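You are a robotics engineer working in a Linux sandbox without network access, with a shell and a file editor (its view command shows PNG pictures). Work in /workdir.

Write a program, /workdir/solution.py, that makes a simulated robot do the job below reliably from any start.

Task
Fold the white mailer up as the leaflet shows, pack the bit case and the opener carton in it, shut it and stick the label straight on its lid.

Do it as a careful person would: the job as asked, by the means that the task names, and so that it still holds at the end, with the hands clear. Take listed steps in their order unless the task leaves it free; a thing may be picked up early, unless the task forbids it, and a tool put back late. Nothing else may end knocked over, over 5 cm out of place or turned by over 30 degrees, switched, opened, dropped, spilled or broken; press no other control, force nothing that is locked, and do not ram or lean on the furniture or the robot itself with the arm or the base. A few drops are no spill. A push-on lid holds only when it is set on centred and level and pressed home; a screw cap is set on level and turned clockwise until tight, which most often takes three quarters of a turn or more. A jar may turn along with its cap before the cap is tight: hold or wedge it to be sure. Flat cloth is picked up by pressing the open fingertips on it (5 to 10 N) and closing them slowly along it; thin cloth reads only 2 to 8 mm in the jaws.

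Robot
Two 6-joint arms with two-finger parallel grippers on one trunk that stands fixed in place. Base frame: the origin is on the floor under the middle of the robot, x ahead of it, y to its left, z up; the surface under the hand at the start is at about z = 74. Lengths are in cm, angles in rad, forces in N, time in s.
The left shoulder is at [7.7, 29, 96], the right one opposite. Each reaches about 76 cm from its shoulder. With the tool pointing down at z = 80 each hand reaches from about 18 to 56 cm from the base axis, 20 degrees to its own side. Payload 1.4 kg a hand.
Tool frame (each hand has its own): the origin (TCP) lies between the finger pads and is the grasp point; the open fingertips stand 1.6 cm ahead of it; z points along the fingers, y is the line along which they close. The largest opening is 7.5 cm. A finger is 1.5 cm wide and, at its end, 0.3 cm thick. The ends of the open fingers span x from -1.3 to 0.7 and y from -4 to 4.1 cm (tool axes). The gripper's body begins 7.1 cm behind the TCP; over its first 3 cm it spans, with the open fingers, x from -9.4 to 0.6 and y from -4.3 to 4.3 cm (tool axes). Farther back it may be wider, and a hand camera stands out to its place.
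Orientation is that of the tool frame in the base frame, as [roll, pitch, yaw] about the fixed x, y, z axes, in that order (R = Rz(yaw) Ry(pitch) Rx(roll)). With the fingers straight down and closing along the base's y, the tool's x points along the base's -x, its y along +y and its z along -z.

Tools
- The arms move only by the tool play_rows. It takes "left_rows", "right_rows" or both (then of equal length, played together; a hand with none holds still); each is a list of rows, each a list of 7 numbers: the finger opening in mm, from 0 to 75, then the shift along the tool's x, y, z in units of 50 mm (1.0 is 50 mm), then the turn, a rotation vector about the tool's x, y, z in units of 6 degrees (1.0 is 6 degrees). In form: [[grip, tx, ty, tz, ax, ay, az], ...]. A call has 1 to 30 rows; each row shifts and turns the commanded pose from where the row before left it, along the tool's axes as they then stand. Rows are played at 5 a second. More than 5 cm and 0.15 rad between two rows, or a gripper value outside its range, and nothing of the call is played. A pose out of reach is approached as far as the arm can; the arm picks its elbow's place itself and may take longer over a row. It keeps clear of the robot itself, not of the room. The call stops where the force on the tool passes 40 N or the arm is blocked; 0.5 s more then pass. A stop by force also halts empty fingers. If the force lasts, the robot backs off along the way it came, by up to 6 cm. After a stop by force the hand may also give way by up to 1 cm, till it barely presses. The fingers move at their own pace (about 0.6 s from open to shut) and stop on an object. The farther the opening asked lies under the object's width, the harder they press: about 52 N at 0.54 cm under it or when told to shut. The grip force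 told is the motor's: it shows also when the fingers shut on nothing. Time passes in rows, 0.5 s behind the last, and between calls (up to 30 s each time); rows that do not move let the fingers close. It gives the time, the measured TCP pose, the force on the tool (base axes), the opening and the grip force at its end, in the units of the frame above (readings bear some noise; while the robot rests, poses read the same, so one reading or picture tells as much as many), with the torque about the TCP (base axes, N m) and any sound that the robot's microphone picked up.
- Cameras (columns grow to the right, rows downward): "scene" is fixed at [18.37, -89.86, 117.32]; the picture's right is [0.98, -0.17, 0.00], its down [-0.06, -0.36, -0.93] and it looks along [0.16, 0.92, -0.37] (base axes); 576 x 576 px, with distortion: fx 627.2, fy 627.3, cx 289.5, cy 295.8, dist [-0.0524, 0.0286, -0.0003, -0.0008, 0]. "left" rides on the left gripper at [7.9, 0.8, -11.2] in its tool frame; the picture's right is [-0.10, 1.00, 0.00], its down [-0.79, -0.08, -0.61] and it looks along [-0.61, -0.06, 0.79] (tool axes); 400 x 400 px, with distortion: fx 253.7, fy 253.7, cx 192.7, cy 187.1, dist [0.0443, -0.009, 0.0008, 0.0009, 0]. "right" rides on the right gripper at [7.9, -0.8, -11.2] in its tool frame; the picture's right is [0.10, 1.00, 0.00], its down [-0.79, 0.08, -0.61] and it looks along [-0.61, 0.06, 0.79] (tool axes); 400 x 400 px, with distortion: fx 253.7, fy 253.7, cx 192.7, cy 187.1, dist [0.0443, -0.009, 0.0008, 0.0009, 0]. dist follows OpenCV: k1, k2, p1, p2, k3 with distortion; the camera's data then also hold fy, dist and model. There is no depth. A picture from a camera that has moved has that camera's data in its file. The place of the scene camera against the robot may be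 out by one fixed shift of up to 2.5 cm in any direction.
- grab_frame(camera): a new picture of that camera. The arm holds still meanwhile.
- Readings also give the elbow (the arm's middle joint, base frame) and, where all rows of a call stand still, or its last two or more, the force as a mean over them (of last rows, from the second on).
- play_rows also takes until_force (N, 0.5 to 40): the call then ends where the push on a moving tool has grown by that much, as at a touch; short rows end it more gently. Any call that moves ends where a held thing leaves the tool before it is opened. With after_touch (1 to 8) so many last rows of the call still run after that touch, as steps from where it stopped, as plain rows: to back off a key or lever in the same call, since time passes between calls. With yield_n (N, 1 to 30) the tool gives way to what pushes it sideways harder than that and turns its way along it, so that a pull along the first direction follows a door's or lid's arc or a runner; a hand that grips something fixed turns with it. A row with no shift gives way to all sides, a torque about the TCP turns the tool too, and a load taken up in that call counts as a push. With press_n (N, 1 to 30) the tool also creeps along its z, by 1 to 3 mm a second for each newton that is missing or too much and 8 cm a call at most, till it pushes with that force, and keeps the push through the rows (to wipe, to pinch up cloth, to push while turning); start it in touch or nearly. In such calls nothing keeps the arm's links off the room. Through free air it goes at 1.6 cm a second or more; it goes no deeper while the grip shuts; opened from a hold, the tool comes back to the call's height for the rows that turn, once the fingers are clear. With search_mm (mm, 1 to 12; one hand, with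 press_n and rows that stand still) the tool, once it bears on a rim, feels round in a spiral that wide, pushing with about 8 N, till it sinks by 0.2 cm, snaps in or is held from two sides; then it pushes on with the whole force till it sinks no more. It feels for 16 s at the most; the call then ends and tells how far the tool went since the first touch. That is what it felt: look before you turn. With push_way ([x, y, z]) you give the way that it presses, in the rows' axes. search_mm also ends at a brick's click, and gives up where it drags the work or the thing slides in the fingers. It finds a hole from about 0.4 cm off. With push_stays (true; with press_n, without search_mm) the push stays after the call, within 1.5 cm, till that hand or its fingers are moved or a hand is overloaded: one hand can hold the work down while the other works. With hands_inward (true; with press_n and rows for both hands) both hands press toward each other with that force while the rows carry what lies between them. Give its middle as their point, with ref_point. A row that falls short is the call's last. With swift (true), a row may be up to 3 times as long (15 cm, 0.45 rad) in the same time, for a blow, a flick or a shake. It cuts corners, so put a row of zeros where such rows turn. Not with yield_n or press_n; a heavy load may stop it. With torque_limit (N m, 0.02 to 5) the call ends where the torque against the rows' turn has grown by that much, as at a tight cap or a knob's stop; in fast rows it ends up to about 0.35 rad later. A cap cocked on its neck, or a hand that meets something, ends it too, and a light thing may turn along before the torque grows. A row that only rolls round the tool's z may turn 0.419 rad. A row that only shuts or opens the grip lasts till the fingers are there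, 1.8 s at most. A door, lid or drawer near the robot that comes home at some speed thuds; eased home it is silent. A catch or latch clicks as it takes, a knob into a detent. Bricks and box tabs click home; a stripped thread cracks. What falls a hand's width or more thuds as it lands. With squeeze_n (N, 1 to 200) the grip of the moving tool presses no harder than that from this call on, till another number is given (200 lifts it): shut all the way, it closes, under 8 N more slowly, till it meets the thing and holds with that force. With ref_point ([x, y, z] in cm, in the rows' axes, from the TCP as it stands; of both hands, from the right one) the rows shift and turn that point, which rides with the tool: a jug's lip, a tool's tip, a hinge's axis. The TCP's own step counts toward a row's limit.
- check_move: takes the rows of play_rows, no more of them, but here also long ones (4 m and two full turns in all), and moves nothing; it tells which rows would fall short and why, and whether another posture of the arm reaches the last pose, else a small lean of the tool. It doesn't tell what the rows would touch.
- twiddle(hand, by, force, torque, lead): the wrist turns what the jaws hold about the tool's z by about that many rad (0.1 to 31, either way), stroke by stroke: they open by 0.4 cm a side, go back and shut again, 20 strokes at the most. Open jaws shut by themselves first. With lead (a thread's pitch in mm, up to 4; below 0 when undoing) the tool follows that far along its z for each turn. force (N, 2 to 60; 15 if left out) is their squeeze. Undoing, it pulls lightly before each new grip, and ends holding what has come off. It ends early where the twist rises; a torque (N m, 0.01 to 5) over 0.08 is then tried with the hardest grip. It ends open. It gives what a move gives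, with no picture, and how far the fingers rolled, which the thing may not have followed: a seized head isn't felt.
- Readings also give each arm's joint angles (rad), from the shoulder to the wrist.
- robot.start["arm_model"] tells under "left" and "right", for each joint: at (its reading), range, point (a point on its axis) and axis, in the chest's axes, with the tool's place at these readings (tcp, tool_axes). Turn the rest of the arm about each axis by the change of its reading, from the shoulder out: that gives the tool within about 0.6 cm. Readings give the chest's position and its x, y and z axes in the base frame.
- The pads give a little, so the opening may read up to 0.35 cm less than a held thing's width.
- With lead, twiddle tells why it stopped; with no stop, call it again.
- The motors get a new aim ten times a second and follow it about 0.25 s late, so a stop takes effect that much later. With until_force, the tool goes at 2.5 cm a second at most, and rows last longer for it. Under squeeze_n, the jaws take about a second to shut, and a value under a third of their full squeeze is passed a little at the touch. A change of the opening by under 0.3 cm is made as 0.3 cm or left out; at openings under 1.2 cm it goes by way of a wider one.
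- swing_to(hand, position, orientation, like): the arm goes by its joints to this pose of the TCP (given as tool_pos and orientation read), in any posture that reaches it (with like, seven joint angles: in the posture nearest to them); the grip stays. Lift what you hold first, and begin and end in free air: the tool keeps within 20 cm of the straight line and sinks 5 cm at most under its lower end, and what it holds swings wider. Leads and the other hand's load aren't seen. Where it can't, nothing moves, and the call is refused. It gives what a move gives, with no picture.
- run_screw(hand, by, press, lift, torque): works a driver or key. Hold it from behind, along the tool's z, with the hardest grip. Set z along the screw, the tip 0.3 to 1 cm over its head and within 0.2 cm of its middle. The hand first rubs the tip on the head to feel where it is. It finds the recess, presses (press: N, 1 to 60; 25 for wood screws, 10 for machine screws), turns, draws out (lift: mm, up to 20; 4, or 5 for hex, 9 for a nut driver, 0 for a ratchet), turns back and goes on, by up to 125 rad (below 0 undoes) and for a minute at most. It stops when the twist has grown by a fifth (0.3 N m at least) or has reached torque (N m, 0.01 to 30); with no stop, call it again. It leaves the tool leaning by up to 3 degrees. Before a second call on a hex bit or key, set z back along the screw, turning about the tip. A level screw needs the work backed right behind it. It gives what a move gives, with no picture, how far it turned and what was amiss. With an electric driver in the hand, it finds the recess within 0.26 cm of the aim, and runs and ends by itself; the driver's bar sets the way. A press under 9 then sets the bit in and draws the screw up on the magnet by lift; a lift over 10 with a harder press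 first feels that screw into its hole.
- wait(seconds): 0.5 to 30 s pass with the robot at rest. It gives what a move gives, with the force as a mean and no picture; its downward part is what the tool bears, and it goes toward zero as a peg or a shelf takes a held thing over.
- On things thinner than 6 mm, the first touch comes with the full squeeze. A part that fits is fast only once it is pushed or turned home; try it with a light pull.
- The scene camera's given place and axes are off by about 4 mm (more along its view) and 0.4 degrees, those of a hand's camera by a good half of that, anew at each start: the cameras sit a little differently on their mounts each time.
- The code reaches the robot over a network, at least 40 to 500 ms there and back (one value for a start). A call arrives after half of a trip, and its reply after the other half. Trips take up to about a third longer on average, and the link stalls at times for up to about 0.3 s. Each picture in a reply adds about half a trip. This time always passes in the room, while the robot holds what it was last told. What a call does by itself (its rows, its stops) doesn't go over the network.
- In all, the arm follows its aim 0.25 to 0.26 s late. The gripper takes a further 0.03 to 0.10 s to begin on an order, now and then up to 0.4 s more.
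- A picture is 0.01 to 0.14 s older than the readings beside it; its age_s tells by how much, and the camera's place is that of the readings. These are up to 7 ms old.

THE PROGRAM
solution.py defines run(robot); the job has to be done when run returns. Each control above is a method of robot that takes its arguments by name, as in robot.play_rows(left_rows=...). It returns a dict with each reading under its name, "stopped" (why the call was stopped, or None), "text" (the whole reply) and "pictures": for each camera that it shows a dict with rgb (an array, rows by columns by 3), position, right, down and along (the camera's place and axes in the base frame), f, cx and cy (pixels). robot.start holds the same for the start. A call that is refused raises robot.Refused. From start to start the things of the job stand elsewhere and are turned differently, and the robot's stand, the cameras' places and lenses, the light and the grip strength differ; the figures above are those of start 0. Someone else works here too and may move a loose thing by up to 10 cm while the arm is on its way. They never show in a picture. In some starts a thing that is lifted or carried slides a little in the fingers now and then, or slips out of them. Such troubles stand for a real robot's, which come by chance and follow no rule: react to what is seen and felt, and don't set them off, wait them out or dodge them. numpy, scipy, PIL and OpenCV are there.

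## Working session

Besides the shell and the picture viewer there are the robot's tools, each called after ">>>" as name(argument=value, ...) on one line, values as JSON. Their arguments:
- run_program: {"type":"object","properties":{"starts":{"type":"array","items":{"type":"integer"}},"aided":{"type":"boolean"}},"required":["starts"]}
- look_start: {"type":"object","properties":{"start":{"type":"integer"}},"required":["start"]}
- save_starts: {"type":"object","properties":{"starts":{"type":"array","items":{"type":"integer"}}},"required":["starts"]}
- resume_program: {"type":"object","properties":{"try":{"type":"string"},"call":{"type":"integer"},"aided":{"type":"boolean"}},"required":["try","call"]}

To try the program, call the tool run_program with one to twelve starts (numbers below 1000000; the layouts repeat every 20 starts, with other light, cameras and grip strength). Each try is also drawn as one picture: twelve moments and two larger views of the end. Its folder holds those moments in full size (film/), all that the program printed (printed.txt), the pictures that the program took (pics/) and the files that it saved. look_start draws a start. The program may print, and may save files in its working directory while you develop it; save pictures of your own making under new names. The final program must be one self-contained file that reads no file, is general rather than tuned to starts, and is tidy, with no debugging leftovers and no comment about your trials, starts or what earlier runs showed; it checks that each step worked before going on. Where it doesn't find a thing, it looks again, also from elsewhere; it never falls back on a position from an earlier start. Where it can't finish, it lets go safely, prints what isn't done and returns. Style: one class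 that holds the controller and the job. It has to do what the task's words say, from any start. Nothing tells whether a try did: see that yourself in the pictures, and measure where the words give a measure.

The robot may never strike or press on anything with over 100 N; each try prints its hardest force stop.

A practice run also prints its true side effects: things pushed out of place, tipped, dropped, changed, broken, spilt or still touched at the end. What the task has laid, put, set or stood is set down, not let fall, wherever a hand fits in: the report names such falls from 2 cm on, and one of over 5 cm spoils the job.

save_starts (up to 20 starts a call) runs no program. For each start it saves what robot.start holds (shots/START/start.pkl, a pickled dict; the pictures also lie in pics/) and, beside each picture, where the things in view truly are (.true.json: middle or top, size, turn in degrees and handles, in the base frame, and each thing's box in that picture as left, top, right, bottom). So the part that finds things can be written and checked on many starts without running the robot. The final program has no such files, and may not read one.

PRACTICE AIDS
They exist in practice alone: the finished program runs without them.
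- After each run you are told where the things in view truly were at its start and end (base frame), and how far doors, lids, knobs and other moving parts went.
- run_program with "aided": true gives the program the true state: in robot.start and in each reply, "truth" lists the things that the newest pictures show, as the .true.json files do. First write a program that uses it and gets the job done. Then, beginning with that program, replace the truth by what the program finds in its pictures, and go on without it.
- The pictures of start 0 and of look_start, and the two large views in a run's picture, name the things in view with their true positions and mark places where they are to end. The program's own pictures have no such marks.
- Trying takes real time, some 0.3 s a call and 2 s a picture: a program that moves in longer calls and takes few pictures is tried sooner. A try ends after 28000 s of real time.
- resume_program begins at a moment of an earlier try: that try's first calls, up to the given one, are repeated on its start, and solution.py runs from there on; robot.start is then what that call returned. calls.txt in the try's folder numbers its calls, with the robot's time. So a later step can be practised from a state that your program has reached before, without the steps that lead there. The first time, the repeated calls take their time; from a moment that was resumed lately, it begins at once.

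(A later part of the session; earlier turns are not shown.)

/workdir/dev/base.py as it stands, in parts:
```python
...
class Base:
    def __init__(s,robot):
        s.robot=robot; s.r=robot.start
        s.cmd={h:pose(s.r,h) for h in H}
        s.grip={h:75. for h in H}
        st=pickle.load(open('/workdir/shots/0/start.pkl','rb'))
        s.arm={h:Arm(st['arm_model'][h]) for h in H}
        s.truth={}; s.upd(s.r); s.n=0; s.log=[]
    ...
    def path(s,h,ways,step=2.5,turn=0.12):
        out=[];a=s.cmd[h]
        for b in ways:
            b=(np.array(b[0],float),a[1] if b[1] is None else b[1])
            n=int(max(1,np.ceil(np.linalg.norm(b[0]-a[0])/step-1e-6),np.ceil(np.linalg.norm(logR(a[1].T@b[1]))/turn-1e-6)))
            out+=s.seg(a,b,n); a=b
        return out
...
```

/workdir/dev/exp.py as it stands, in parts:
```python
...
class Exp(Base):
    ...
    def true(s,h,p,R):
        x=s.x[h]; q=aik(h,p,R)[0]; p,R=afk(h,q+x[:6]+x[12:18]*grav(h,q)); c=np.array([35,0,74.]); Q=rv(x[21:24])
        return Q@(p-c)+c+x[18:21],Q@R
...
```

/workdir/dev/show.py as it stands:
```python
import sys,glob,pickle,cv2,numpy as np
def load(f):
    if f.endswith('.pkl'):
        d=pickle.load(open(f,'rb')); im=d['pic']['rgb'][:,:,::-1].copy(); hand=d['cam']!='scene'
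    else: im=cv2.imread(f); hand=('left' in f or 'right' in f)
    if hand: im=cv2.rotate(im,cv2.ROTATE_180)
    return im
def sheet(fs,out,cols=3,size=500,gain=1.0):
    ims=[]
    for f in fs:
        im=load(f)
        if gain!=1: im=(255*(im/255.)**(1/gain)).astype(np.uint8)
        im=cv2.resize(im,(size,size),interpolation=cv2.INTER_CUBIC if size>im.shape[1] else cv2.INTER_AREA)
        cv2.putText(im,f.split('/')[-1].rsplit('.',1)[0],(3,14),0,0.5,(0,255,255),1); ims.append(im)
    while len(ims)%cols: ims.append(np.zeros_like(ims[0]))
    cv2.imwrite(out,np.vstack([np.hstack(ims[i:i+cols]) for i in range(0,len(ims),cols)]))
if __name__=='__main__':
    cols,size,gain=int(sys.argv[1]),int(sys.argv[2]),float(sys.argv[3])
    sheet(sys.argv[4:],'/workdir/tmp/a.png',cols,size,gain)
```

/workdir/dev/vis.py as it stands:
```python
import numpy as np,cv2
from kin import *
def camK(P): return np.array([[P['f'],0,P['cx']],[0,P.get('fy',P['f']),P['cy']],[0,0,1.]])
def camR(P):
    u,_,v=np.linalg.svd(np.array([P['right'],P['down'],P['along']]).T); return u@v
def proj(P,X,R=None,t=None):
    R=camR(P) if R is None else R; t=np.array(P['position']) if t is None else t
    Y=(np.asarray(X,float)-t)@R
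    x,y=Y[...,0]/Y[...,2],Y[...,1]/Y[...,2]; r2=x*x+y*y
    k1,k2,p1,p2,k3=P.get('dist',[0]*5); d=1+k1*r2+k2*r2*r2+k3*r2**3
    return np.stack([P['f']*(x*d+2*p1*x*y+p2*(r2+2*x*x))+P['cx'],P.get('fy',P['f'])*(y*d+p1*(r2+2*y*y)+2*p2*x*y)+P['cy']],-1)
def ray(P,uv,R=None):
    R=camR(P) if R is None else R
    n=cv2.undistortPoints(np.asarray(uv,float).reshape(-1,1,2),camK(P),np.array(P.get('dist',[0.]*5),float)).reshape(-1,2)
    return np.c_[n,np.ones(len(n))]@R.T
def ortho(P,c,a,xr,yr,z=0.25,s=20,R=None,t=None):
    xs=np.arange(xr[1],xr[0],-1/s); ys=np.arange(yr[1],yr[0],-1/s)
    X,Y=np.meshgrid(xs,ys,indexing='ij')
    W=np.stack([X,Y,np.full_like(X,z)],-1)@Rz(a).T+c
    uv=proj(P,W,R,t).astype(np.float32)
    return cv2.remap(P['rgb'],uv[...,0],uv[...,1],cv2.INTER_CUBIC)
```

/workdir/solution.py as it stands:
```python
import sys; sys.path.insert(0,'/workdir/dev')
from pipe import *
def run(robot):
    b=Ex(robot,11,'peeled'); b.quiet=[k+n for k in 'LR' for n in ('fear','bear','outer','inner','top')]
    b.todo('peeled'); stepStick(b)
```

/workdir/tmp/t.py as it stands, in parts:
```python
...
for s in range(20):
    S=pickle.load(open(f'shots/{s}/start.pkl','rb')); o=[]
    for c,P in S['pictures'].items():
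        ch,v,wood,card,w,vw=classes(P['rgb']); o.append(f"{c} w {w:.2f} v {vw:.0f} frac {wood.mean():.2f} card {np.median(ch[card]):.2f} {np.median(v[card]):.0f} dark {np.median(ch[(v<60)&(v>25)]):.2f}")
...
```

View /workdir/tmp/a.png

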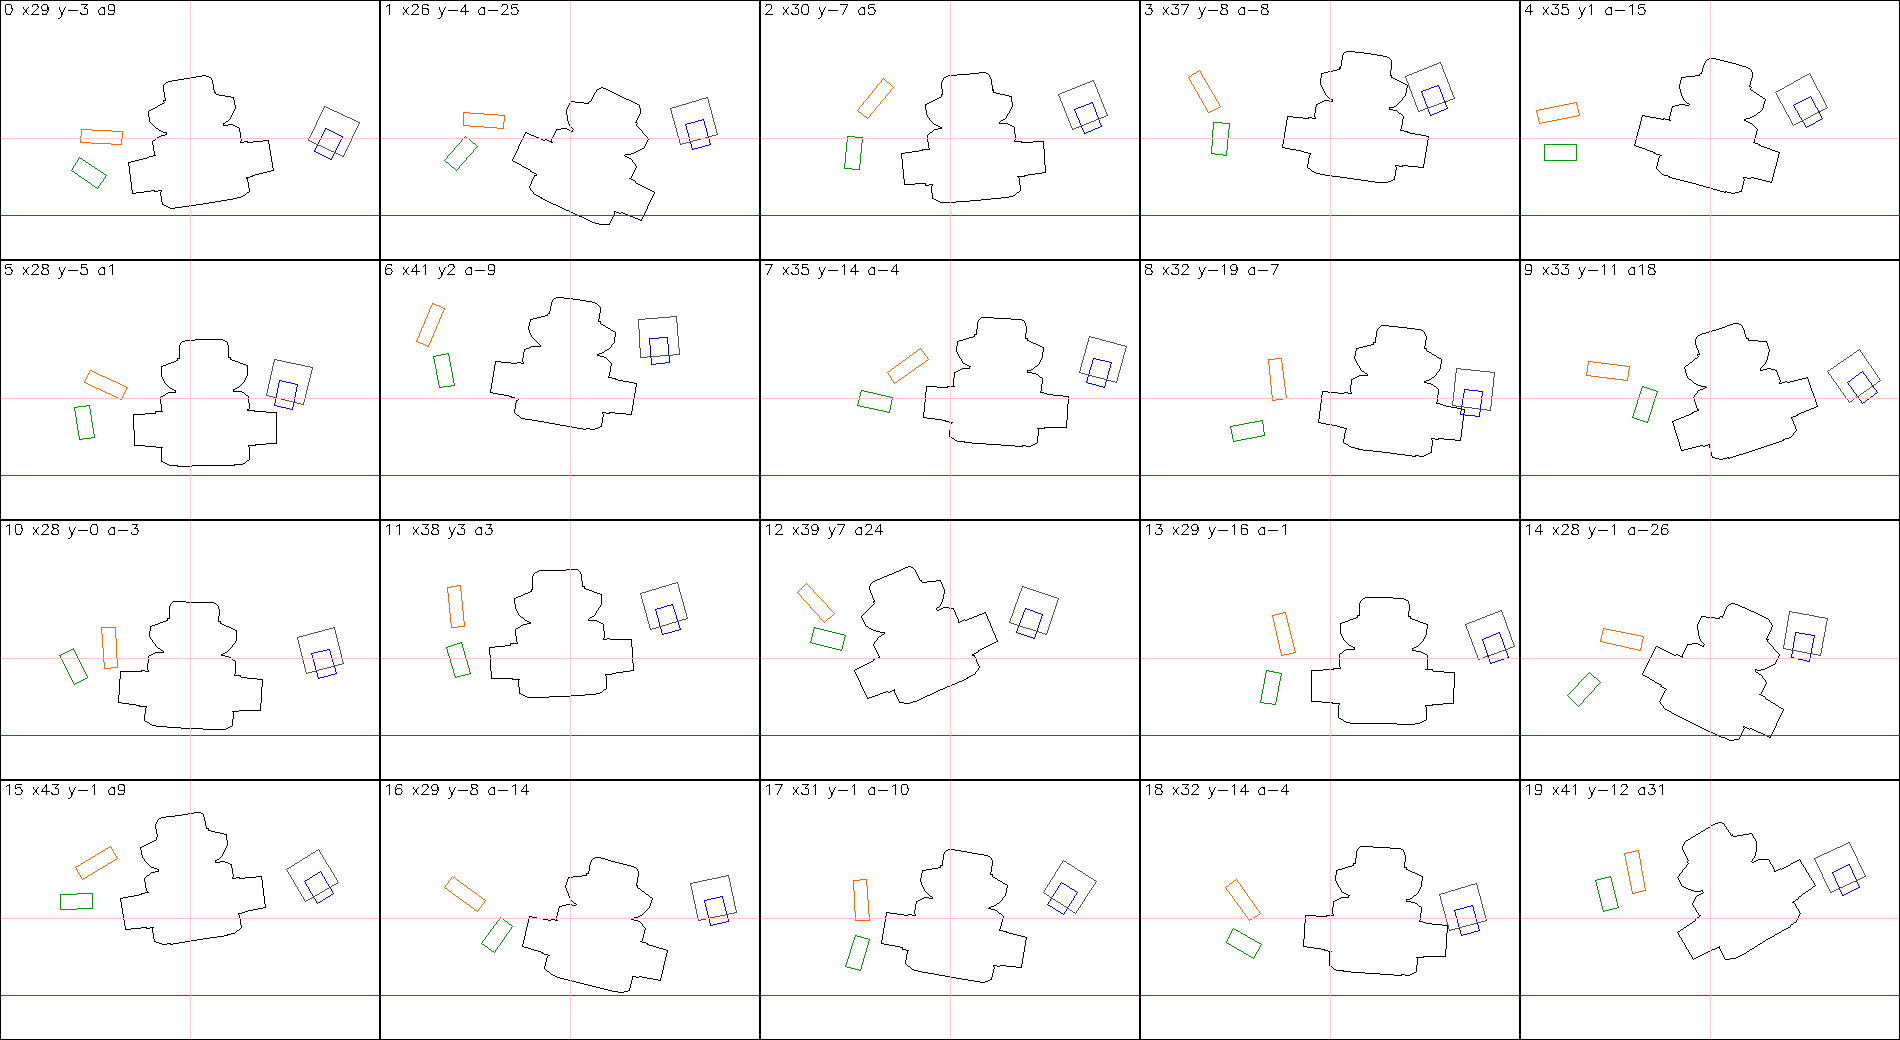

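```bash
cd /workdir; python3 - <<'E'
import pickle,cv2,numpy as np,sys
sys.path.insert(0,'dev')
from vis import *
ims=[]
for s in range(20):
    st=pickle.load(open(f'shots/{s}/start.pkl','rb')); P=st['pictures']['scene']
    o=ortho(P,np.array([0,0,74.]),0,(5,85),(-70,70),z=0.2,s=2.8)[:,:,::-1].copy()
    o=(255*(o/255.)**0.75).astype(np.uint8)
    for y in (-40,0,40): cv2.line(o,(int((70-y)*2.8),0),(int((70-y)*2.8),10),(0,0,255))
    for x in (20,40,60): cv2.line(o,(0,int((85-x)*2.8)),(10,int((85-x)*2.8)),(0,0,255))
    cv2.putText(o,str(s),(3,14),0,0.5,(0,255,255),1)
    ims.append(o)
cv2.imwrite('tmp/a.png',np.vstack([np.hstack(ims[i:i+4]) for i in range(0,20,4)]))
st=pickle.load(open(f'shots/0/start.pkl','rb')); print(st.keys()); print({k:v for k,v in st['pictures']['left'].items() if k!='rgb'})
import json
d=json.load(open('shots/7/pics/000_scene.true.json')); d=d if isinstance(d,list) else d.get('things',d)
for t in d: print(t['name'],t.get('centre'),t.get('size'))
E
```

```text
dict_keys(['stopped', 'text', 'clock', 'left_tool_pos', 'left_orientation', 'left_contact_force', 'left_torque', 'left_opening', 'left_finger_force', 'left_joint angles', 'left_elbow', 'right_tool_pos', 'right_orientation', 'right_contact_force', 'right_torque', 'right_opening', 'right_finger_force', 'right_joint angles', 'right_elbow', 'chest position', 'chest axes', 'pictures', 'arm_model'])
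{'position': array([ 22.59,  14.54, 106.88]), 'right': array([ 0.1027,  0.9947, -0.0088]), 'down': array([ 0.7862, -0.0758,  0.6132]), 'along': array([ 0.6093, -0.0699, -0.7899]), 'f': 253.7, 'cx': 192.7, 'cy': 187.1, 'fy': 253.7, 'dist': array([ 0.0443, -0.009 ,  0.0008,  0.0009,  0.    ]), 'model': 'radial', 'age_s': 0.118}
white mailer [35.2, -14.4, 74.1] [18.6, 10.8, 0.3]
bit case [37.1, 23.4, 74.9] [10.0, 4.8, 1.9]
white mailer inside None [14.2, 8.1]
opener carton [48.1, 13.2, 74.9] [12.8, 4.2, 1.8]
label [46.0, -46.6, 81.5] [5.8, 8.0, 0.0]
white mailer left inner wall [36.5, 5.0, 74.1] None
white mailer left wall top [36.3, 1.6, 74.1] None
white mailer left outer wall [36.0, -1.9, 74.1] None
white mailer left front ear [27.6, -2.5, 74.1] None
white mailer right front ear [26.1, -25.2, 74.1] None
white mailer right outer wall [34.4, -26.8, 74.1] None
white mailer right wall top [34.1, -30.3, 74.1] None
white mailer right inner wall [33.9, -33.7, 74.1] None
white mailer front wall [26.7, -13.8, 74.1] None
white mailer left back ear [44.3, -3.6, 74.1] None
white mailer right back ear [42.8, -26.3, 74.1] None
```

View /workdir/tmp/a.png

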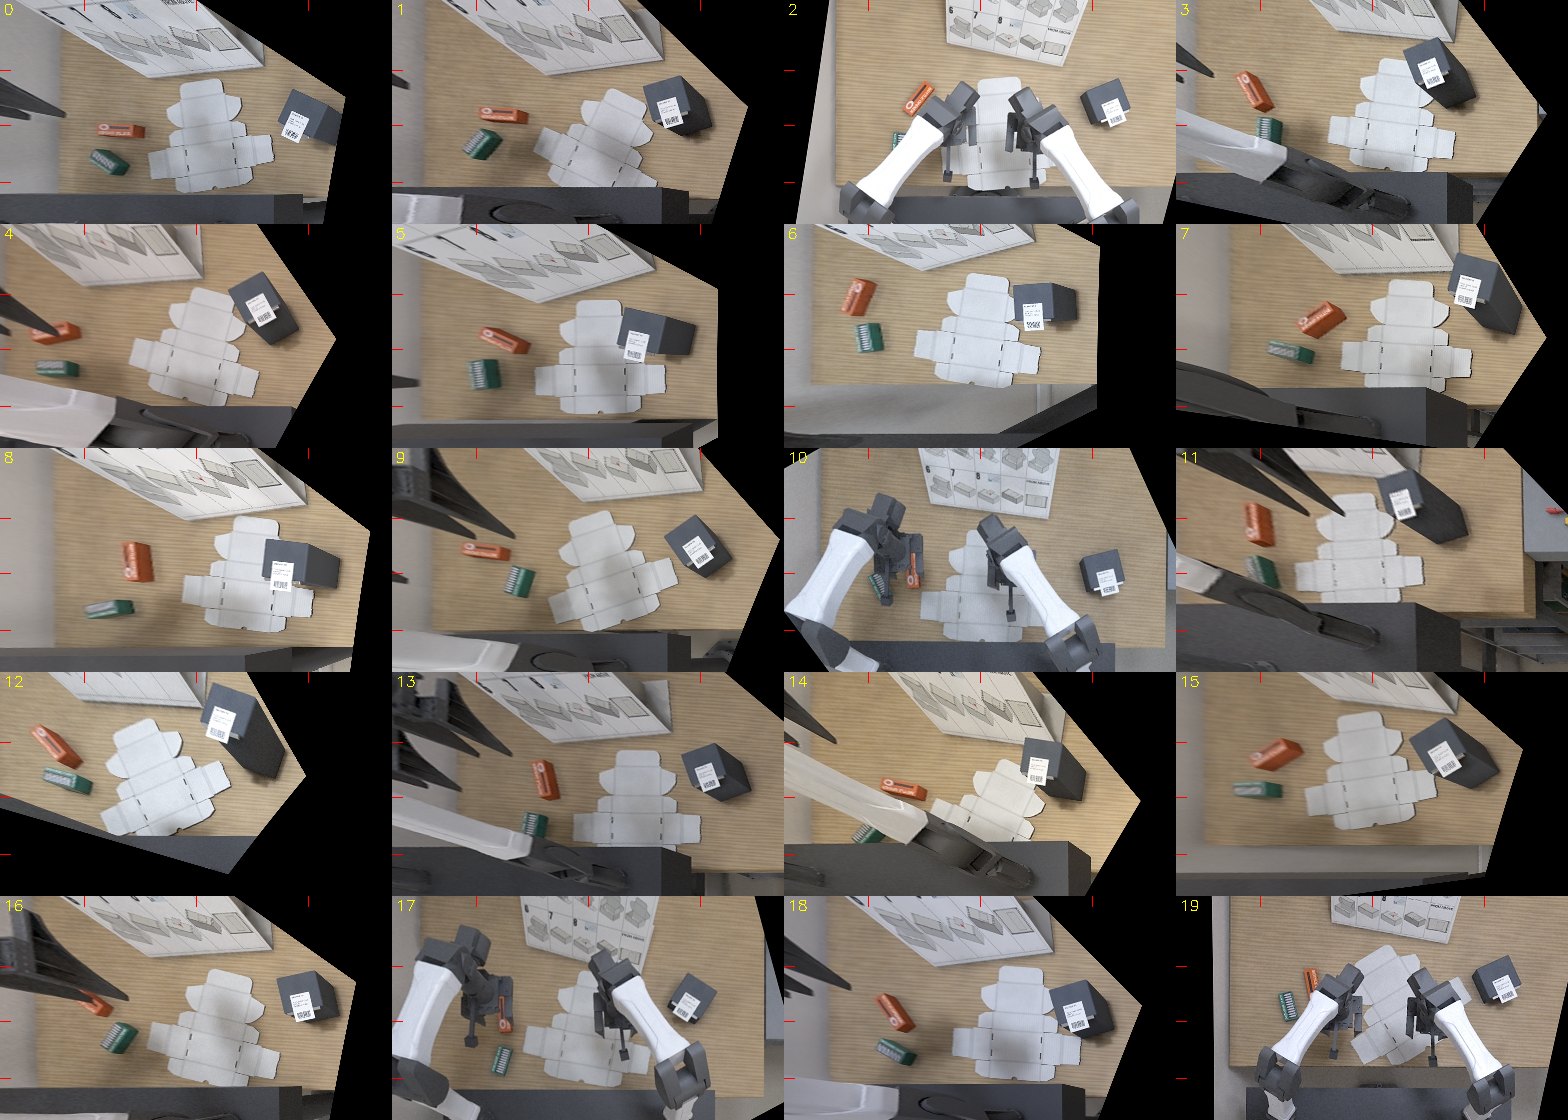

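```bash
cd /workdir; head -12 runs/082_start11/calls.txt | cut -c1-200; ls runs/082_start11/pics | head; ls runs/082_start11/pics | wc -l; cat runs/004_start11/solution.py | head -50; stat -c '%y %n' runs/004_start*/p01_scene.pkl runs/004_start*/p53_right.pkl; for n in 018 075 078; do echo == $n; grep -v "^\[" runs/${n}_start11/log.txt | cut -c1-170; done
```

```text
1 2.3 s play_rows
2 7.9 s play_rows
3 9.6 s play_rows
4 11.5 s play_rows
5 13.1 s play_rows
6 15.2 s play_rows
7 18.2 s play_rows
8 19.3 s play_rows
9 19.5 s grab_frame
10 23.4 s play_rows
11 26.8 s play_rows
12 29.1 s play_rows
155_scene.json
155_scene.png
178_scene.json
178_scene.png
4
import sys; sys.path.insert(0,'/workdir/dev')
from base import *
def run(robot):
    b=Base(robot)
    for h in H: b.cmd[h]=(b.cmd[h][0],ori(0))
    c,a=b.frame(); B=lambda x,y,z: c+Rz(a)@np.array([x,y,z])
    rng=np.random.default_rng(1)
    park=lambda h:([26,SG[h]*42,95],ori(0))
    b.play({h:b.path(h,[park(h)]) for h in H})
    b.pic('scene')
    for h in H:
        n=0
        while n<26:
            p=B(rng.uniform(-6,20),rng.uniform(-16,16),rng.uniform(7,22)); R=ori(a+rng.uniform(-100,100),rng.uniform(-25,30),rng.uniform(-35,35))
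            if p[0]<27: continue
            cam=p+R@[7.9,0,-11.2]; look=R@[-0.3,0,0.95]; hit=cam+look*(74-cam[2])/look[2]; hb=Rz(-a)@(hit-c)
            if abs(hb[1])>8 or not -3<hb[0]<14 or cam[0]<18 or cam[2]<86: continue
            path=b.path(h,[(p,R)])
            if min(aik(h,*w)[1] for w in path)<0.06 or min((w[0]+w[1]@[7.9,0,-11.2])[0] for w in path)<16: continue
            b.play({h:path}); b.pic(h); n+=1
        b.go(h,B(8,SG[h]*8,16),ori(a))
        b.go(h,*park(h))
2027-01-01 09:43:22.320505154 +0000 runs/004_start0/p01_scene.pkl
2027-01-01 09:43:21.743763389 +0000 runs/004_start11/p01_scene.pkl
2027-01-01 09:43:22.162700604 +0000 runs/004_start3/p01_scene.pkl
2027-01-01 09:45:07.799295857 +0000 runs/004_start0/p53_right.pkl
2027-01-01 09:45:03.051659080 +0000 runs/004_start11/p53_right.pkl
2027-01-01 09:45:07.802520637 +0000 runs/004_start3/p53_right.pkl
== 018
== wing 018_start11 call 0
z -0.15
    pushed  | box [0.11 0.19 0.2 ] 0 0
    lifted Lwing=39 | box [0.11 0.19 0.2 ] 0 0
    released Lwing=14 | box [0.11 0.19 0.2 ] 0 0
== lid 018_start11 call 9
    under back=2 Lwing=53 | box [ 0.59 -0.13  0.1 ] -5 0
    at 30 back=16 lid=6 Lwing=53 | box [ 0.79 -0.14  0.2 ] -6 0
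       rel back=2 Lwing=51 | box [ 0.79 -0.14  0.1 ] -6 0
    at 50 Lwing=33 | box [ 0.79 -0.14  0.1 ] -6 0
       rel Lwing=33 | box [ 0.79 -0.14  0.1 ] -6 0
    at 70 Lwing=33 | box [ 0.79 -0.14  0.1 ] -6 0
       rel Lwing=33 | box [ 0.79 -0.14  0.1 ] -6 0
    at 90 Lwing=33 | box [ 0.79 -0.14  0.1 ] -6 0
       rel Lwing=33 | box [ 0.79 -0.14  0.1 ] -6 0
    at 105 Lwing=33 | box [ 0.79 -0.14  0.1 ] -6 0
       rel Lwing=33 | box [ 0.79 -0.14  0.1 ] -6 0
    at 115 Lwing=33 | box [ 0.79 -0.14  0.1 ] -6 0
       rel Lwing=33 | box [ 0.79 -0.14  0.1 ] -6 0
== end 018_start11 call 29
== 075
   near {'lid': (-0.3, 'tip', array([15.,  2.,  1.]))}
    under Lwing=16 | box [0.21 0.19 0.1 ] 0 0
    up back=62 lid=7 Lwing=16 | box [0.4  0.08 0.1 ] -1 0
    96 back=92 lid=7 Lwing=16 | box [0.4  0.08 0.1 ] -1 0
    pinch back=92 lid=6 tuck=-2 Lwing=6 | box [0.4  0.08 0.1 ] -1 0
    left back=91 lid=9 tuck=-2 Lwing=6 | box [0.4  0.08 0.1 ] -1 0
== E3 075_start11 call 20
    110 back=104 lid=8 tuck=-2 Lwing=5 | box [ 0.3  -0.01  0.1 ] -1 0
    120 back=113 lid=8 tuck=-2 Lwing=5 | box [ 0.4  -0.02  0.1 ] -1 0
    130 back=129 Lwing=5 | box [ 0.59 -0.23  0.2 ] -1 0
    137 back=136 lid=2 Lwing=4 | box [ 0.39 -0.22  0.2 ] 0 0
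    touch back=140 lid=-3 Lwing=4 | box [0.  0.  0.1] 0 0
    press back=147 lid=-9 Lwing=5 | box [ 0.29 -0.22  0.1 ] -1 0
    held back=157 lid=-21 Lwing=4 | box [ 0.29 -0.22  0.1 ] -1 0
    bent back=161 lid=-55 Lwing=4 | box [-0.4   0.02  0.1 ] 0 0
    held back=161 lid=-56 Lwing=4 | box [-0.4   0.02  0.1 ] 0 0
    eased back=163 lid=-39 Lwing=5 | box [-0.31 -0.18  0.1 ] -1 0
    back back=150 lid=-37 Lwing=4 | box [-0.11 -0.09  0.1 ] -1 0
    94 back=106 lid=-35 Lwing=4 | box [ 0.49 -0.23  0.1 ] 0 0
    free back=95 lid=-30 Lwing=11 | box [ 0.49 -0.23  0.1 ] 0 0
== T3 075_start11 call 36
== 078
    placed back=97 lid=-25 Lbear=-43 Lwing=5 | box [ 0.1  -0.01  0.3 ] 0 1
    ready back=97 lid=-25 Lbear=-43 Lwing=5 | box [0.  0.  0.3] 0 1
    lifted back=82 lid=-26 Lbear=-43 Lwing=5 | box [0.32 0.16 5.2 ] 0 15
    under back=84 lid=-30 Lbear=-43 Lwing=5 | box [0.93 0.17 5.1 ] 0 16
    down back=106 lid=-30 Lbear=-43 Lwing=4 | box [1.32 0.02 1.2 ] 0 4
    pinched front=42 back=100 lid=-27 Lbear=-43 Lwing=4 | box [1.17 0.44 0.5 ] 0 1
    90 front=86 back=93 lid=-26 Lbear=-43 Lwing=11 | box [1.16 0.34 0.1 ] 1 0
   near {'lid': (-0.4, 'mid', array([3., 6., 3.])), 'tuck': (-0.1, 'fin', array([ 6.,  8., 13.])), 'Lwing': (-0.3, 'mid', array([3., 6., 3.])), 'back': (-0.3, 'mid', arra
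    over front=86 back=89 lid=-26 Lbear=-43 Lwing=11 | box [0.  0.  0.1] 0 0
    held front=86 back=89 lid=-26 Lbear=-43 Lwing=11 | box [0.  0.  0.1] 0 0
    out front=50 back=89 lid=-26 Lbear=-43 Lwing=11 | box [0.  0.  0.1] 0 0
    press front=147 back=89 lid=-26? Lfear=-25 Lbear=-43 Lwing=11 | box [0.  0.  0.1] 0 0
    held front=159 back=89 lid=-26? Lfear=-70 Lbear=-43 Lwing=11 | box [0.  0.  0.1] 0 0
    rel front=93 back=89 lid=-26 Lfear=-38 Lbear=-43 Lwing=11 | box [0.  0.  0.1] 0 0
== pinch3 078_start11 call 60
    pinch front=92 back=89 lid=-26 Lfear=-38 Lbear=-43 Lwing=11 | box [0.  0.  0.1] 0 0
    out front=92 back=89 lid=-26? Lfear=-38? Lbear=-43 Lwing=11 | box [0.  0.  0.2] 0 0
== ears3 078_start11 call 67
    bear front=92 back=81 lid=-26 Lfear=-38 Lbear=148 Lwing=11 | box [0.  0.  0.2] 0 0
    held front=92 back=81 lid=-26 Lfear=-38 Lbear=148 Lwing=11 | box [0.  0.  0.2] 0 0
      rel front=92 back=81 lid=-26? Lfear=-38 Lbear=86 Lwing=11 | box [0.  0.  0.2] 0 0
    fear front=92 back=81 lid=-26? Lfear=145 Lbear=86 Lwing=11? | box [0.  0.  0.2] 0 0
    held front=92 back=81 lid=-26? Lfear=145 Lbear=86 Lwing=11? | box [0.  0.  0.2] 0 0
      rel front=92 back=81 lid=-26? Lfear=84 Lbear=86 Lwing=11? | box [0.  0.  0.2] 0 0
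== scoop3 078_start11 call 76
    lifted front=62 back=81 lid=-26? Lfear=84 Lbear=86 Lwing=11 | box [-0.09 -0.59  2.7 ] -2 3
    under front=62 back=81 lid=-26? Lfear=84 Lbear=86 Lwing=11? Louter=2 | box [-0.07 -1.1   2.5 ] -2 4
    down front=90 back=81 lid=-26? Lfear=84 Lbear=86 Lwing=11? Louter=2 Ltop=4 Linner=4 | box [ 0.4  -0.67  0.2 ] -1 0
    a front=90 back=81 lid=-26? Lfear=84 Lbear=86 Lwing=11 Louter=22 Ltop=35 Linner=15 | box [ 0.4  -0.67  0.2 ] -1 1
    b front=90 back=81 lid=-26? Lfear=86 Lbear=86 Lwing=11 Louter=45 Ltop=31 Linner=12 | box [ 0.4  -0.67  0.2 ] -1 0
== half3 078_start11 call 82
    c front=90 back=81 lid=-26? Lfear=89 Lbear=89 Lwing=11 Louter=87 Ltop=22 Linner=7 | box [0.  0.  0.1] 0 0
    d front=90 back=81 lid=-26? Lfear=90 Lbear=90 Lwing=11 Louter=90 Ltop=67 Linner=18 | box [0.  0.  0.1] 0 0
    r front=90 back=82 lid=-26? Lfear=90 Lbear=90 Lwing=11 Louter=90 Ltop=71 Linner=24 | box [0.  0.  0.1] 0 0
    r front=90 back=82 lid=-26? Lfear=90 Lbear=90 Lwing=11 Louter=90 Ltop=76 Linner=36 | box [0.  0.  0.1] 0 0
    r front=90 back=82 lid=-26? Lfear=90 Lbear=90 Lwing=11 Louter=90 Ltop=80 Linner=41 | box [0.  0.  0.1] 0 0
    r front=90 back=83 lid=-26? Lfear=90 Lbear=90 Lwing=11 Louter=90 Ltop=84 Linner=52 | box [0.  0.  0.1] 0 0
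    r front=90 back=84 lid=-26? Lfear=90 Lbear=90 Lwing=11 Louter=90 Ltop=87 Linner=59 | box [0.  0.  0.2] 0 0
    r front=90 back=84 lid=-26? Lfear=90 Lbear=90 Lwing=11 Louter=90 Ltop=89 Linner=71 | box [0.  0.  0.1] 0 0
    r front=90 back=84 lid=-26? Lfear=90 Lbear=90 Lwing=11 Louter=90 Ltop=83 Linner=82 | box [0.  0.  0.1] 0 0
    shut front=90 back=84 lid=-26? Lfear=90 Lbear=90 Lwing=11 Louter=90 Ltop=81 Linner=86 | box [0.  0.  0.1] 0 0
    w front=90 back=84 lid=-26? Lfear=90 Lbear=90 Lwing=11 Louter=90 Ltop=79 Linner=88 | box [0.  0.  0.1] 0 0
    w front=90 back=84 lid=-26? Lfear=90 Lbear=90 Lwing=11 Louter=90 Ltop=77 Linner=91 | box [0.  0.  0.1] 0 0
    open front=90 back=84 lid=-26? Lfear=89 Lbear=89 Lwing=11 Louter=88 Ltop=69 Linner=90 | box [ 0.1  -0.01  0.2 ] 0 0
    up front=90 back=84 lid=-26? Lfear=86 Lbear=86 Lwing=11 Louter=52 Ltop=49 Linner=57 | box [ 0.1  -0.01  0.2 ] 0 0
    press front=90 back=84 lid=-26? Lfear=86 Lbear=88 Lwing=11 Louter=52 Ltop=51 Linner=67 | box [ 0.1  -0.01  0.1 ] 0 0
    rel front=90 back=84 lid=-26? Lfear=86 Lbear=86 Lwing=11 Louter=51 Ltop=49 Linner=57 | box [ 0.1  -0.01  0.2 ] 0 0
== left3 078_start11 call 102
```

```bash
cd /workdir; grep "^\[" runs/018_start11/log.txt | head -12 | cut -c1-150; echo; grep -A8 "== scoop3" runs/078_start11/log.txt | cut -c1-150; grep -B1 -A1 "down front=90" runs/078_start11/log.txt | cut -c1-150;  echo; cut -c1-170 runs/082_start11/log.txt | head -70; python3 dev/show.py 4 400 1.2 runs/004_start11/p0[2-5]_left.pkl runs/095_start11/p0[1-4]*.pkl
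```

```text
[2.3] left tip [13.84 18.06 10.21] err [-0.16  0.06  0.21] F [-0.02 -0.4   1.4 ] 4.51
[7.9] right tip [15.49  2.    2.2 ] err [-0.01 -0.    0.2 ] F [-9.21 -4.15  1.4 ] 0.0
[9.6] right tip [15.61  2.23  0.06] err [0.11 0.23 0.79] F [-6.42 -4.29  7.8 ] 0.0
[11.5] left tip [18.56 12.03  1.84] err [ 0.12 -0.01  0.11] F [-1.4   0.07  1.7 ] 4.51
[13.1] left tip [18.42 12.08  0.27] err [-0.02  0.04  0.43] F [-6.88  2.54 10.6 ] 4.51
[15.2] left tip [18.33 11.25  0.22] err [-0.1   1.41 -0.17] F [-5.8   6.29  4.6 ] 4.53
[18.2] left tip [18.38 10.06  3.72] err [-0.06  1.56 -0.52] F [-2.01  3.9  -1.6 ] 4.53
[19.3] left tip [18.54 12.65  5.39] err [ 0.11  0.05 -0.35] F [ 2.17 -0.61 -2.2 ] 4.51
[22.8] left tip [18.56 15.15  0.98] err [ 0.06  0.15 -0.22] F [-6.09 -1.6   1.3 ] 0.0
[23.9] right tip [13.56  2.05  2.96] err [ 0.06  0.05 -0.31] F [ 6.99  3.66 -1.3 ] 0.0
[27.2] right tip [-3.09 -5.89  2.01] err [-0.09  0.11  0.01] F [ 0.09 -0.3   2.2 ] 0.0
[28.9] right tip [-3.16 -5.9   0.1 ] err [-0.16  0.1   0.77] F [-0.87 -5.56 18.6 ] 0.0

== scoop3 078_start11 call 76
[183.0] right tip [-7.16 -4.57  6.02] err [-0.26 -0.07 -0.4 ] [ 0.  1. -0.] F [ 2.  1. -3.] 0.23
    lifted front=62 back=81 lid=-26? Lfear=84 Lbear=86 Lwing=11 | box [-0.09 -0.59  2.7 ] -2 3
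[187.5] left tip [-1.49 24.37  1.08] err [0.01 0.07 0.08] [ 0. -0. -0.] F [0. 1. 1.] 0.0
[189.1] left tip [-1.46 20.64  0.62] err [ 0.04  0.04 -0.28] [-0. -0. -0.] F [ 1.  2. -3.] 0.0
    under front=62 back=81 lid=-26? Lfear=84 Lbear=86 Lwing=11? Louter=2 | box [-0.07 -1.1   2.5 ] -2 4
[191.8] right tip [-5.26 -5.01  3.15] err [ 0.14 -0.51 -0.18] [-1. -0. -1.] F [-4. -4. 20.] 0.23
    down front=90 back=81 lid=-26? Lfear=84 Lbear=86 Lwing=11? Louter=2 Ltop=4 Linner=4 | box [ 0.4  -0.67  0.2 ] -1 0
[194.4] left tip [-1.13 16.31  6.96] err [0.37 0.21 0.16] [ 1. -1.  0.] F [ 4.  2. -0.] 0.0
[191.8] right tip [-5.26 -5.01  3.15] err [ 0.14 -0.51 -0.18] [-1. -0. -1.] F [-4. -4. 20.] 0.23
    down front=90 back=81 lid=-26? Lfear=84 Lbear=86 Lwing=11? Louter=2 Ltop=4 Linner=4 | box [ 0.4  -0.67  0.2 ] -1 0
[194.4] left tip [-1.13 16.31  6.96] err [0.37 0.21 0.16] [ 1. -1.  0.] F [ 4.  2. -0.] 0.0

[225.4] left tip [-0.99  9.03  9.4 ] err [0.01 0.03 0.4 ] [0. 0. 0.] F [-0. -0.  1.] 3.52
[226.7] left tip [-0.77  9.03  3.45] err [0.23 0.03 0.45] [-0.  0.  1.] F [-0. -0.  2.] 3.52
[227.9] left tip [-0.82  8.99  3.4 ] err [ 0.18 -0.01  0.4 ] [-0.  0.  0.] F [-0. -1.  2.] 0.87
    pinched front=89 back=84 lid=-42? Lwing=15 Ltop=81 Linner=99 Rfear=-30 Rbear=-42? | box [0.  0.  0.2] 0 0
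[229.3] right tip [-5.54 -4.72  3.07] err [-0.14 -0.22 -0.26] [-0.  0.  0.] F [-2.  0. -2.] 3.04
[232.3] right tip [ -7.81 -16.01  13.84] err [ 0.19 -0.01 -0.16] [ 0. -0.  1.] F [-2. -1. -2.] 3.04
    free front=89 back=84 lid=-30 Lwing=15 Ltop=81 Linner=99 Rfear=-30 Rbear=-42? | box [0.  0.  0.2] 0 0
[233.3] left tip [-0.99  9.07  4.17] err [0.01 0.07 0.17] [-0.  0.  0.] F [ 1. -3. -3.] 0.87
[236.2] left tip [-1.31  9.33  3.09] err [-0.31  0.33  0.09] [0. 1. 1.] F [-7.  1. 26.] 0.87
    carried front=89 back=84 lid=-30 Lwing=15 Ltop=81 Linner=99 Rfear=-30 Rbear=-42? | box [0.  0.4 0.2] 1 0
== ears4 082_start11 call 108
[240.5] right tip [ 10.75 -11.77   2.23] err [-0.05 -0.17  0.03] [-0. -0. -0.] F [-2. -1.  2.] 0.0
[244.3] right tip [ 3.55 -5.8   2.28] err [-0.09  0.14 -0.08] [-0.  0.  1.] F [-1. -1.  1.] 0.0
    bear front=89 back=84 lid=-30? Lwing=15? Ltop=81 Linner=99 Rfear=-30? Rbear=154 | box [0.  0.  0.2] 0 0
    held front=89 back=84 lid=-30? Lwing=15? Ltop=81 Linner=99 Rfear=-30? Rbear=154 | box [0.  0.  0.2] 0 0
[251.9] right tip [  2.87 -15.43   5.46] err [-0.04  0.    0.01] [-0.  0. -1.] F [ 2.  1. -4.] 0.0
      rel front=89 back=84? lid=-30? Lwing=15? Ltop=81 Linner=99 Rfear=-30? Rbear=89 | box [0.  0.  0.2] 0 0
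[257.2] right tip [ -9.93 -10.42   2.14] err [-0.09 -0.13  0.01] [-0.  0.  1.] F [-0. -2.  3.] 0.0
[262.5] right tip [-2.78 -5.98  2.25] err [ 0.59 -0.05  0.12] [-0. -1. -1.] F [-4. -4.  2.] 0.0
    fear front=89 back=84 lid=-30? Lwing=15? Ltop=81 Linner=99 Rfear=142 Rbear=89 | box [0.  0.  0.2] 0 0
    held front=89 back=84 lid=-30? Lwing=15? Ltop=81 Linner=99 Rfear=142 Rbear=89 | box [ 0.1 -0.   0.2] 0 0
[270.5] right tip [ -2.48 -15.26   6.14] err [0.16 0.17 0.01] [ 0. -0. -0.] F [ 2.  1. -2.] 0.0
      rel front=89 back=84? lid=-30? Lwing=15? Ltop=81 Linner=99 Rfear=83 Rbear=89 | box [ 0.1 -0.   0.2] 0 0
== scoop4 082_start11 call 117
[272.6] left tip [-1.46  9.13  6.48] err [-0.31  0.13 -0.02] [0. 0. 0.] F [ 2. -1. -4.] 0.87
    lifted front=89 back=84? lid=-30? Lwing=15? Ltop=81 Linner=99 Rfear=83 Rbear=89 | box [-0.59  0.31  3.2 ] 0 1
[277.1] right tip [ -1.45 -24.39   1.23] err [ 0.05 -0.09  0.23] [-0.  0.  0.] F [-1. -0.  3.] 0.0
[278.6] right tip [ -1.72 -20.61   1.07] err [-0.22 -0.01  0.17] [ 0. -0.  0.] F [-2. -0.  1.] 0.0
    under front=89 back=84 lid=-30? Lwing=15 Ltop=81 Linner=99 Rfear=83? Rbear=89? | box [-0.59  0.31  3.3 ] 0 1
[280.8] left tip [-1.22  9.18  3.06] err [-0.06  0.18  0.06] [ 1.  0. -0.] F [-9.  1. 24.] 0.87
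    down front=89 back=84 lid=-30? Lwing=15 Ltop=81 Linner=99 Rfear=83? Rbear=89? Router=8 Rtop=4 Rinner=4 | box [-0.1  0.2  0.2] -1 0
[283.3] right tip [ -1.21 -16.6    6.5 ] err [ 0.29 -0.5  -0.3 ] [-1. -0. -1.] F [ 2. -2. -4.] 0.0
    a front=89 back=84? lid=-30? Lwing=15? Ltop=81 Linner=99 Rfear=83 Rbear=89 Router=26 Rtop=31 Rinner=13 | box [-0.1  0.2  0.2] -1 0
[284.8] right tip [ -1.47 -13.48   8.28] err [ 0.03 -0.18 -0.42] [-1. -0. -0.] F [-1. -2. -2.] 0.0
    b front=89 back=84? lid=-30? Lwing=15? Ltop=81 Linner=99 Rfear=86 Rbear=89 Router=52 Rtop=24 Rinner=7 | box [-0.1  0.2  0.2] -1 0
== half4 082_start11 call 123
[285.9] right tip [ -0.53 -15.33   7.88] err [-0.13  0.02 -0.19] [-0.  0.  0.] F [-2. -3.  1.] 6.46
[287.6] right tip [ -0.48 -11.35   8.56] err [-0.09 -0.5  -0.21] [-1. -0. -0.] F [-2. -5.  1.] 6.46
[289.4] right tip [-0.34 -7.79  5.99] err [-0.   -0.48  0.02] [-0. -0. -0.] F [-2. -4.  1.] 6.46
    d front=89 back=84? lid=-30? Lwing=15? Ltop=81 Linner=99 Rfear=90 Rbear=90 Router=90 Rtop=74 Rinner=11 | box [0.  0.  0.1] 0 0
[290.7] right tip [-0.81 -6.84  5.25] err [0.19 0.06 0.2 ] [ 1. -1.  0.] F [-2. -4.  2.] 5.96
    r6.0 front=89 back=84? lid=-30? Lwing=15? Ltop=81 Linner=99 Rfear=90 Rbear=90 Router=90 Rtop=86 Rinner=10 | box [0.  0.  0.1] 0 0
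[292.1] right tip [-0.75 -6.77  4.39] err [0.25 0.38 0.44] [ 1. -1. -0.] F [ 1. -0.  2.] 5.15
    r5.2 front=89 back=84? lid=-30? Lwing=15? Ltop=81 Linner=99 Rfear=90 Rbear=90 Router=90 Rtop=93 Rinner=19 | box [0.  0.  0.1] 0 0
[293.2] right tip [-0.7  -7.06  3.68] err [0.3  0.44 0.43] [ 2. -1. -0.] F [-2. -5.  2.] 4.55
    r4.5 front=89 back=84? lid=-30? Lwing=15? Ltop=81 Linner=99 Rfear=90 Rbear=90 Router=90 Rtop=94 Rinner=32 | box [0.  0.  0.1] 0 0
[294.9] right tip [-0.68 -7.63  2.93] err [0.32 0.27 0.33] [ 1. -1. -0.] F [-2. -3.  2.] 3.89
    r3.9 front=89 back=84? lid=-30? Lwing=15? Ltop=81 Linner=99 Rfear=90 Rbear=90 Router=90 Rtop=94 Rinner=50 | box [0.  0.  0.1] 0 0
[296.4] right tip [-0.64 -8.03  2.66] err [0.36 0.27 0.21] [ 1. -1. -0.] F [2. 3. 2.] 2.99
    r3.0 front=89 back=84? lid=-30? Lwing=15? Ltop=81 Linner=99 Rfear=90 Rbear=90 Router=90 Rtop=94 Rinner=60 | box [0.  0.  0.1] 0 0
== seat4 082_start11 call 131
[297.3] right tip [-0.61 -8.64  2.77] err [ 0.39 -0.04  0.37] [ 1. -1. -1.] F [ 2. -1.  6.] 0.94
    shut0.94 front=89 back=84? lid=-30? Lwing=15? Ltop=82 Linner=99 Rfear=90 Rbear=90 Router=90 Rtop=73 Rinner=107 | box [0.1 0.2 0.2] 1 0
[] [1.9, -0.7, 5.9] [-0.61 -8.64  2.77]
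[299.2] right tip [-0.48 -8.76  2.65] err [0.52 0.24 0.25] [ 0. -1.  1.] F [-3. -4.  2.] 0.85
    level0.85 front=89 back=84? lid=-30? Lwing=15? Ltop=81 Linner=99 Rfear=90 Rbear=90 Router=90 Rtop=70 Rinner=110 | box [0.1 0.2 0.1] 0 0
[] [-3.1, -3.7, 1.8] [-0.48 -8.76  2.65]
[300.6] right tip [-0.46 -8.77  2.67] err [0.54 0.23 0.27] [ 0. -1.  1.] F [2. 2. 2.] 0.9
[302.6] right cmd [34.31  6.38 75.93] err [2.02 1.08 1.83] rot [ 1.9 -5.6 -0.4] F [-2.1, -0.7, 19.0] open 0.94 ['heard: click, click']
[302.6] right tip [-0.5  -8.91  1.51] err [0.5  0.09 0.11] [-0. -1.  1.] F [-2. -1. 19.] 0.94
    down0.94 front=89 back=84? lid=-30? Lwing=15? Ltop=81 Linner=99 Rfear=90 Rbear=90 Router=90 Rtop=82 Rinner=99 | box [0.2 0.2 0.1] 0 0
['heard: click, click'] [-2.1, -0.7, 19.0] [-0.5  -8.91  1.51]
[303.9] right tip [-1.   -8.92  2.15] err [ 0.    0.08 -0.25] [0. 0. 0.] F [ 0. -1. -2.] 3.52
    open front=87 back=84? lid=-30? Lwing=15? Ltop=81 Linner=99 Rfear=89 Rbear=89 Router=90 Rtop=82 Rinner=98 | box [0.2 0.2 0.1] 0 0
[305.5] right tip [-0.92 -9.02 10.14] err [ 0.08 -0.02 -0.26] [ 0.  0. -0.] F [ 1.  2. -2.] 3.52
    up front=87 back=84? lid=-30? Lwing=15? Ltop=81 Linner=99 Rfear=89 Rbear=89 Router=90 Rtop=82 Rinner=98 | box [0.2 0.2 0.1] 0 0
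== right4 082_start11 call 138
```

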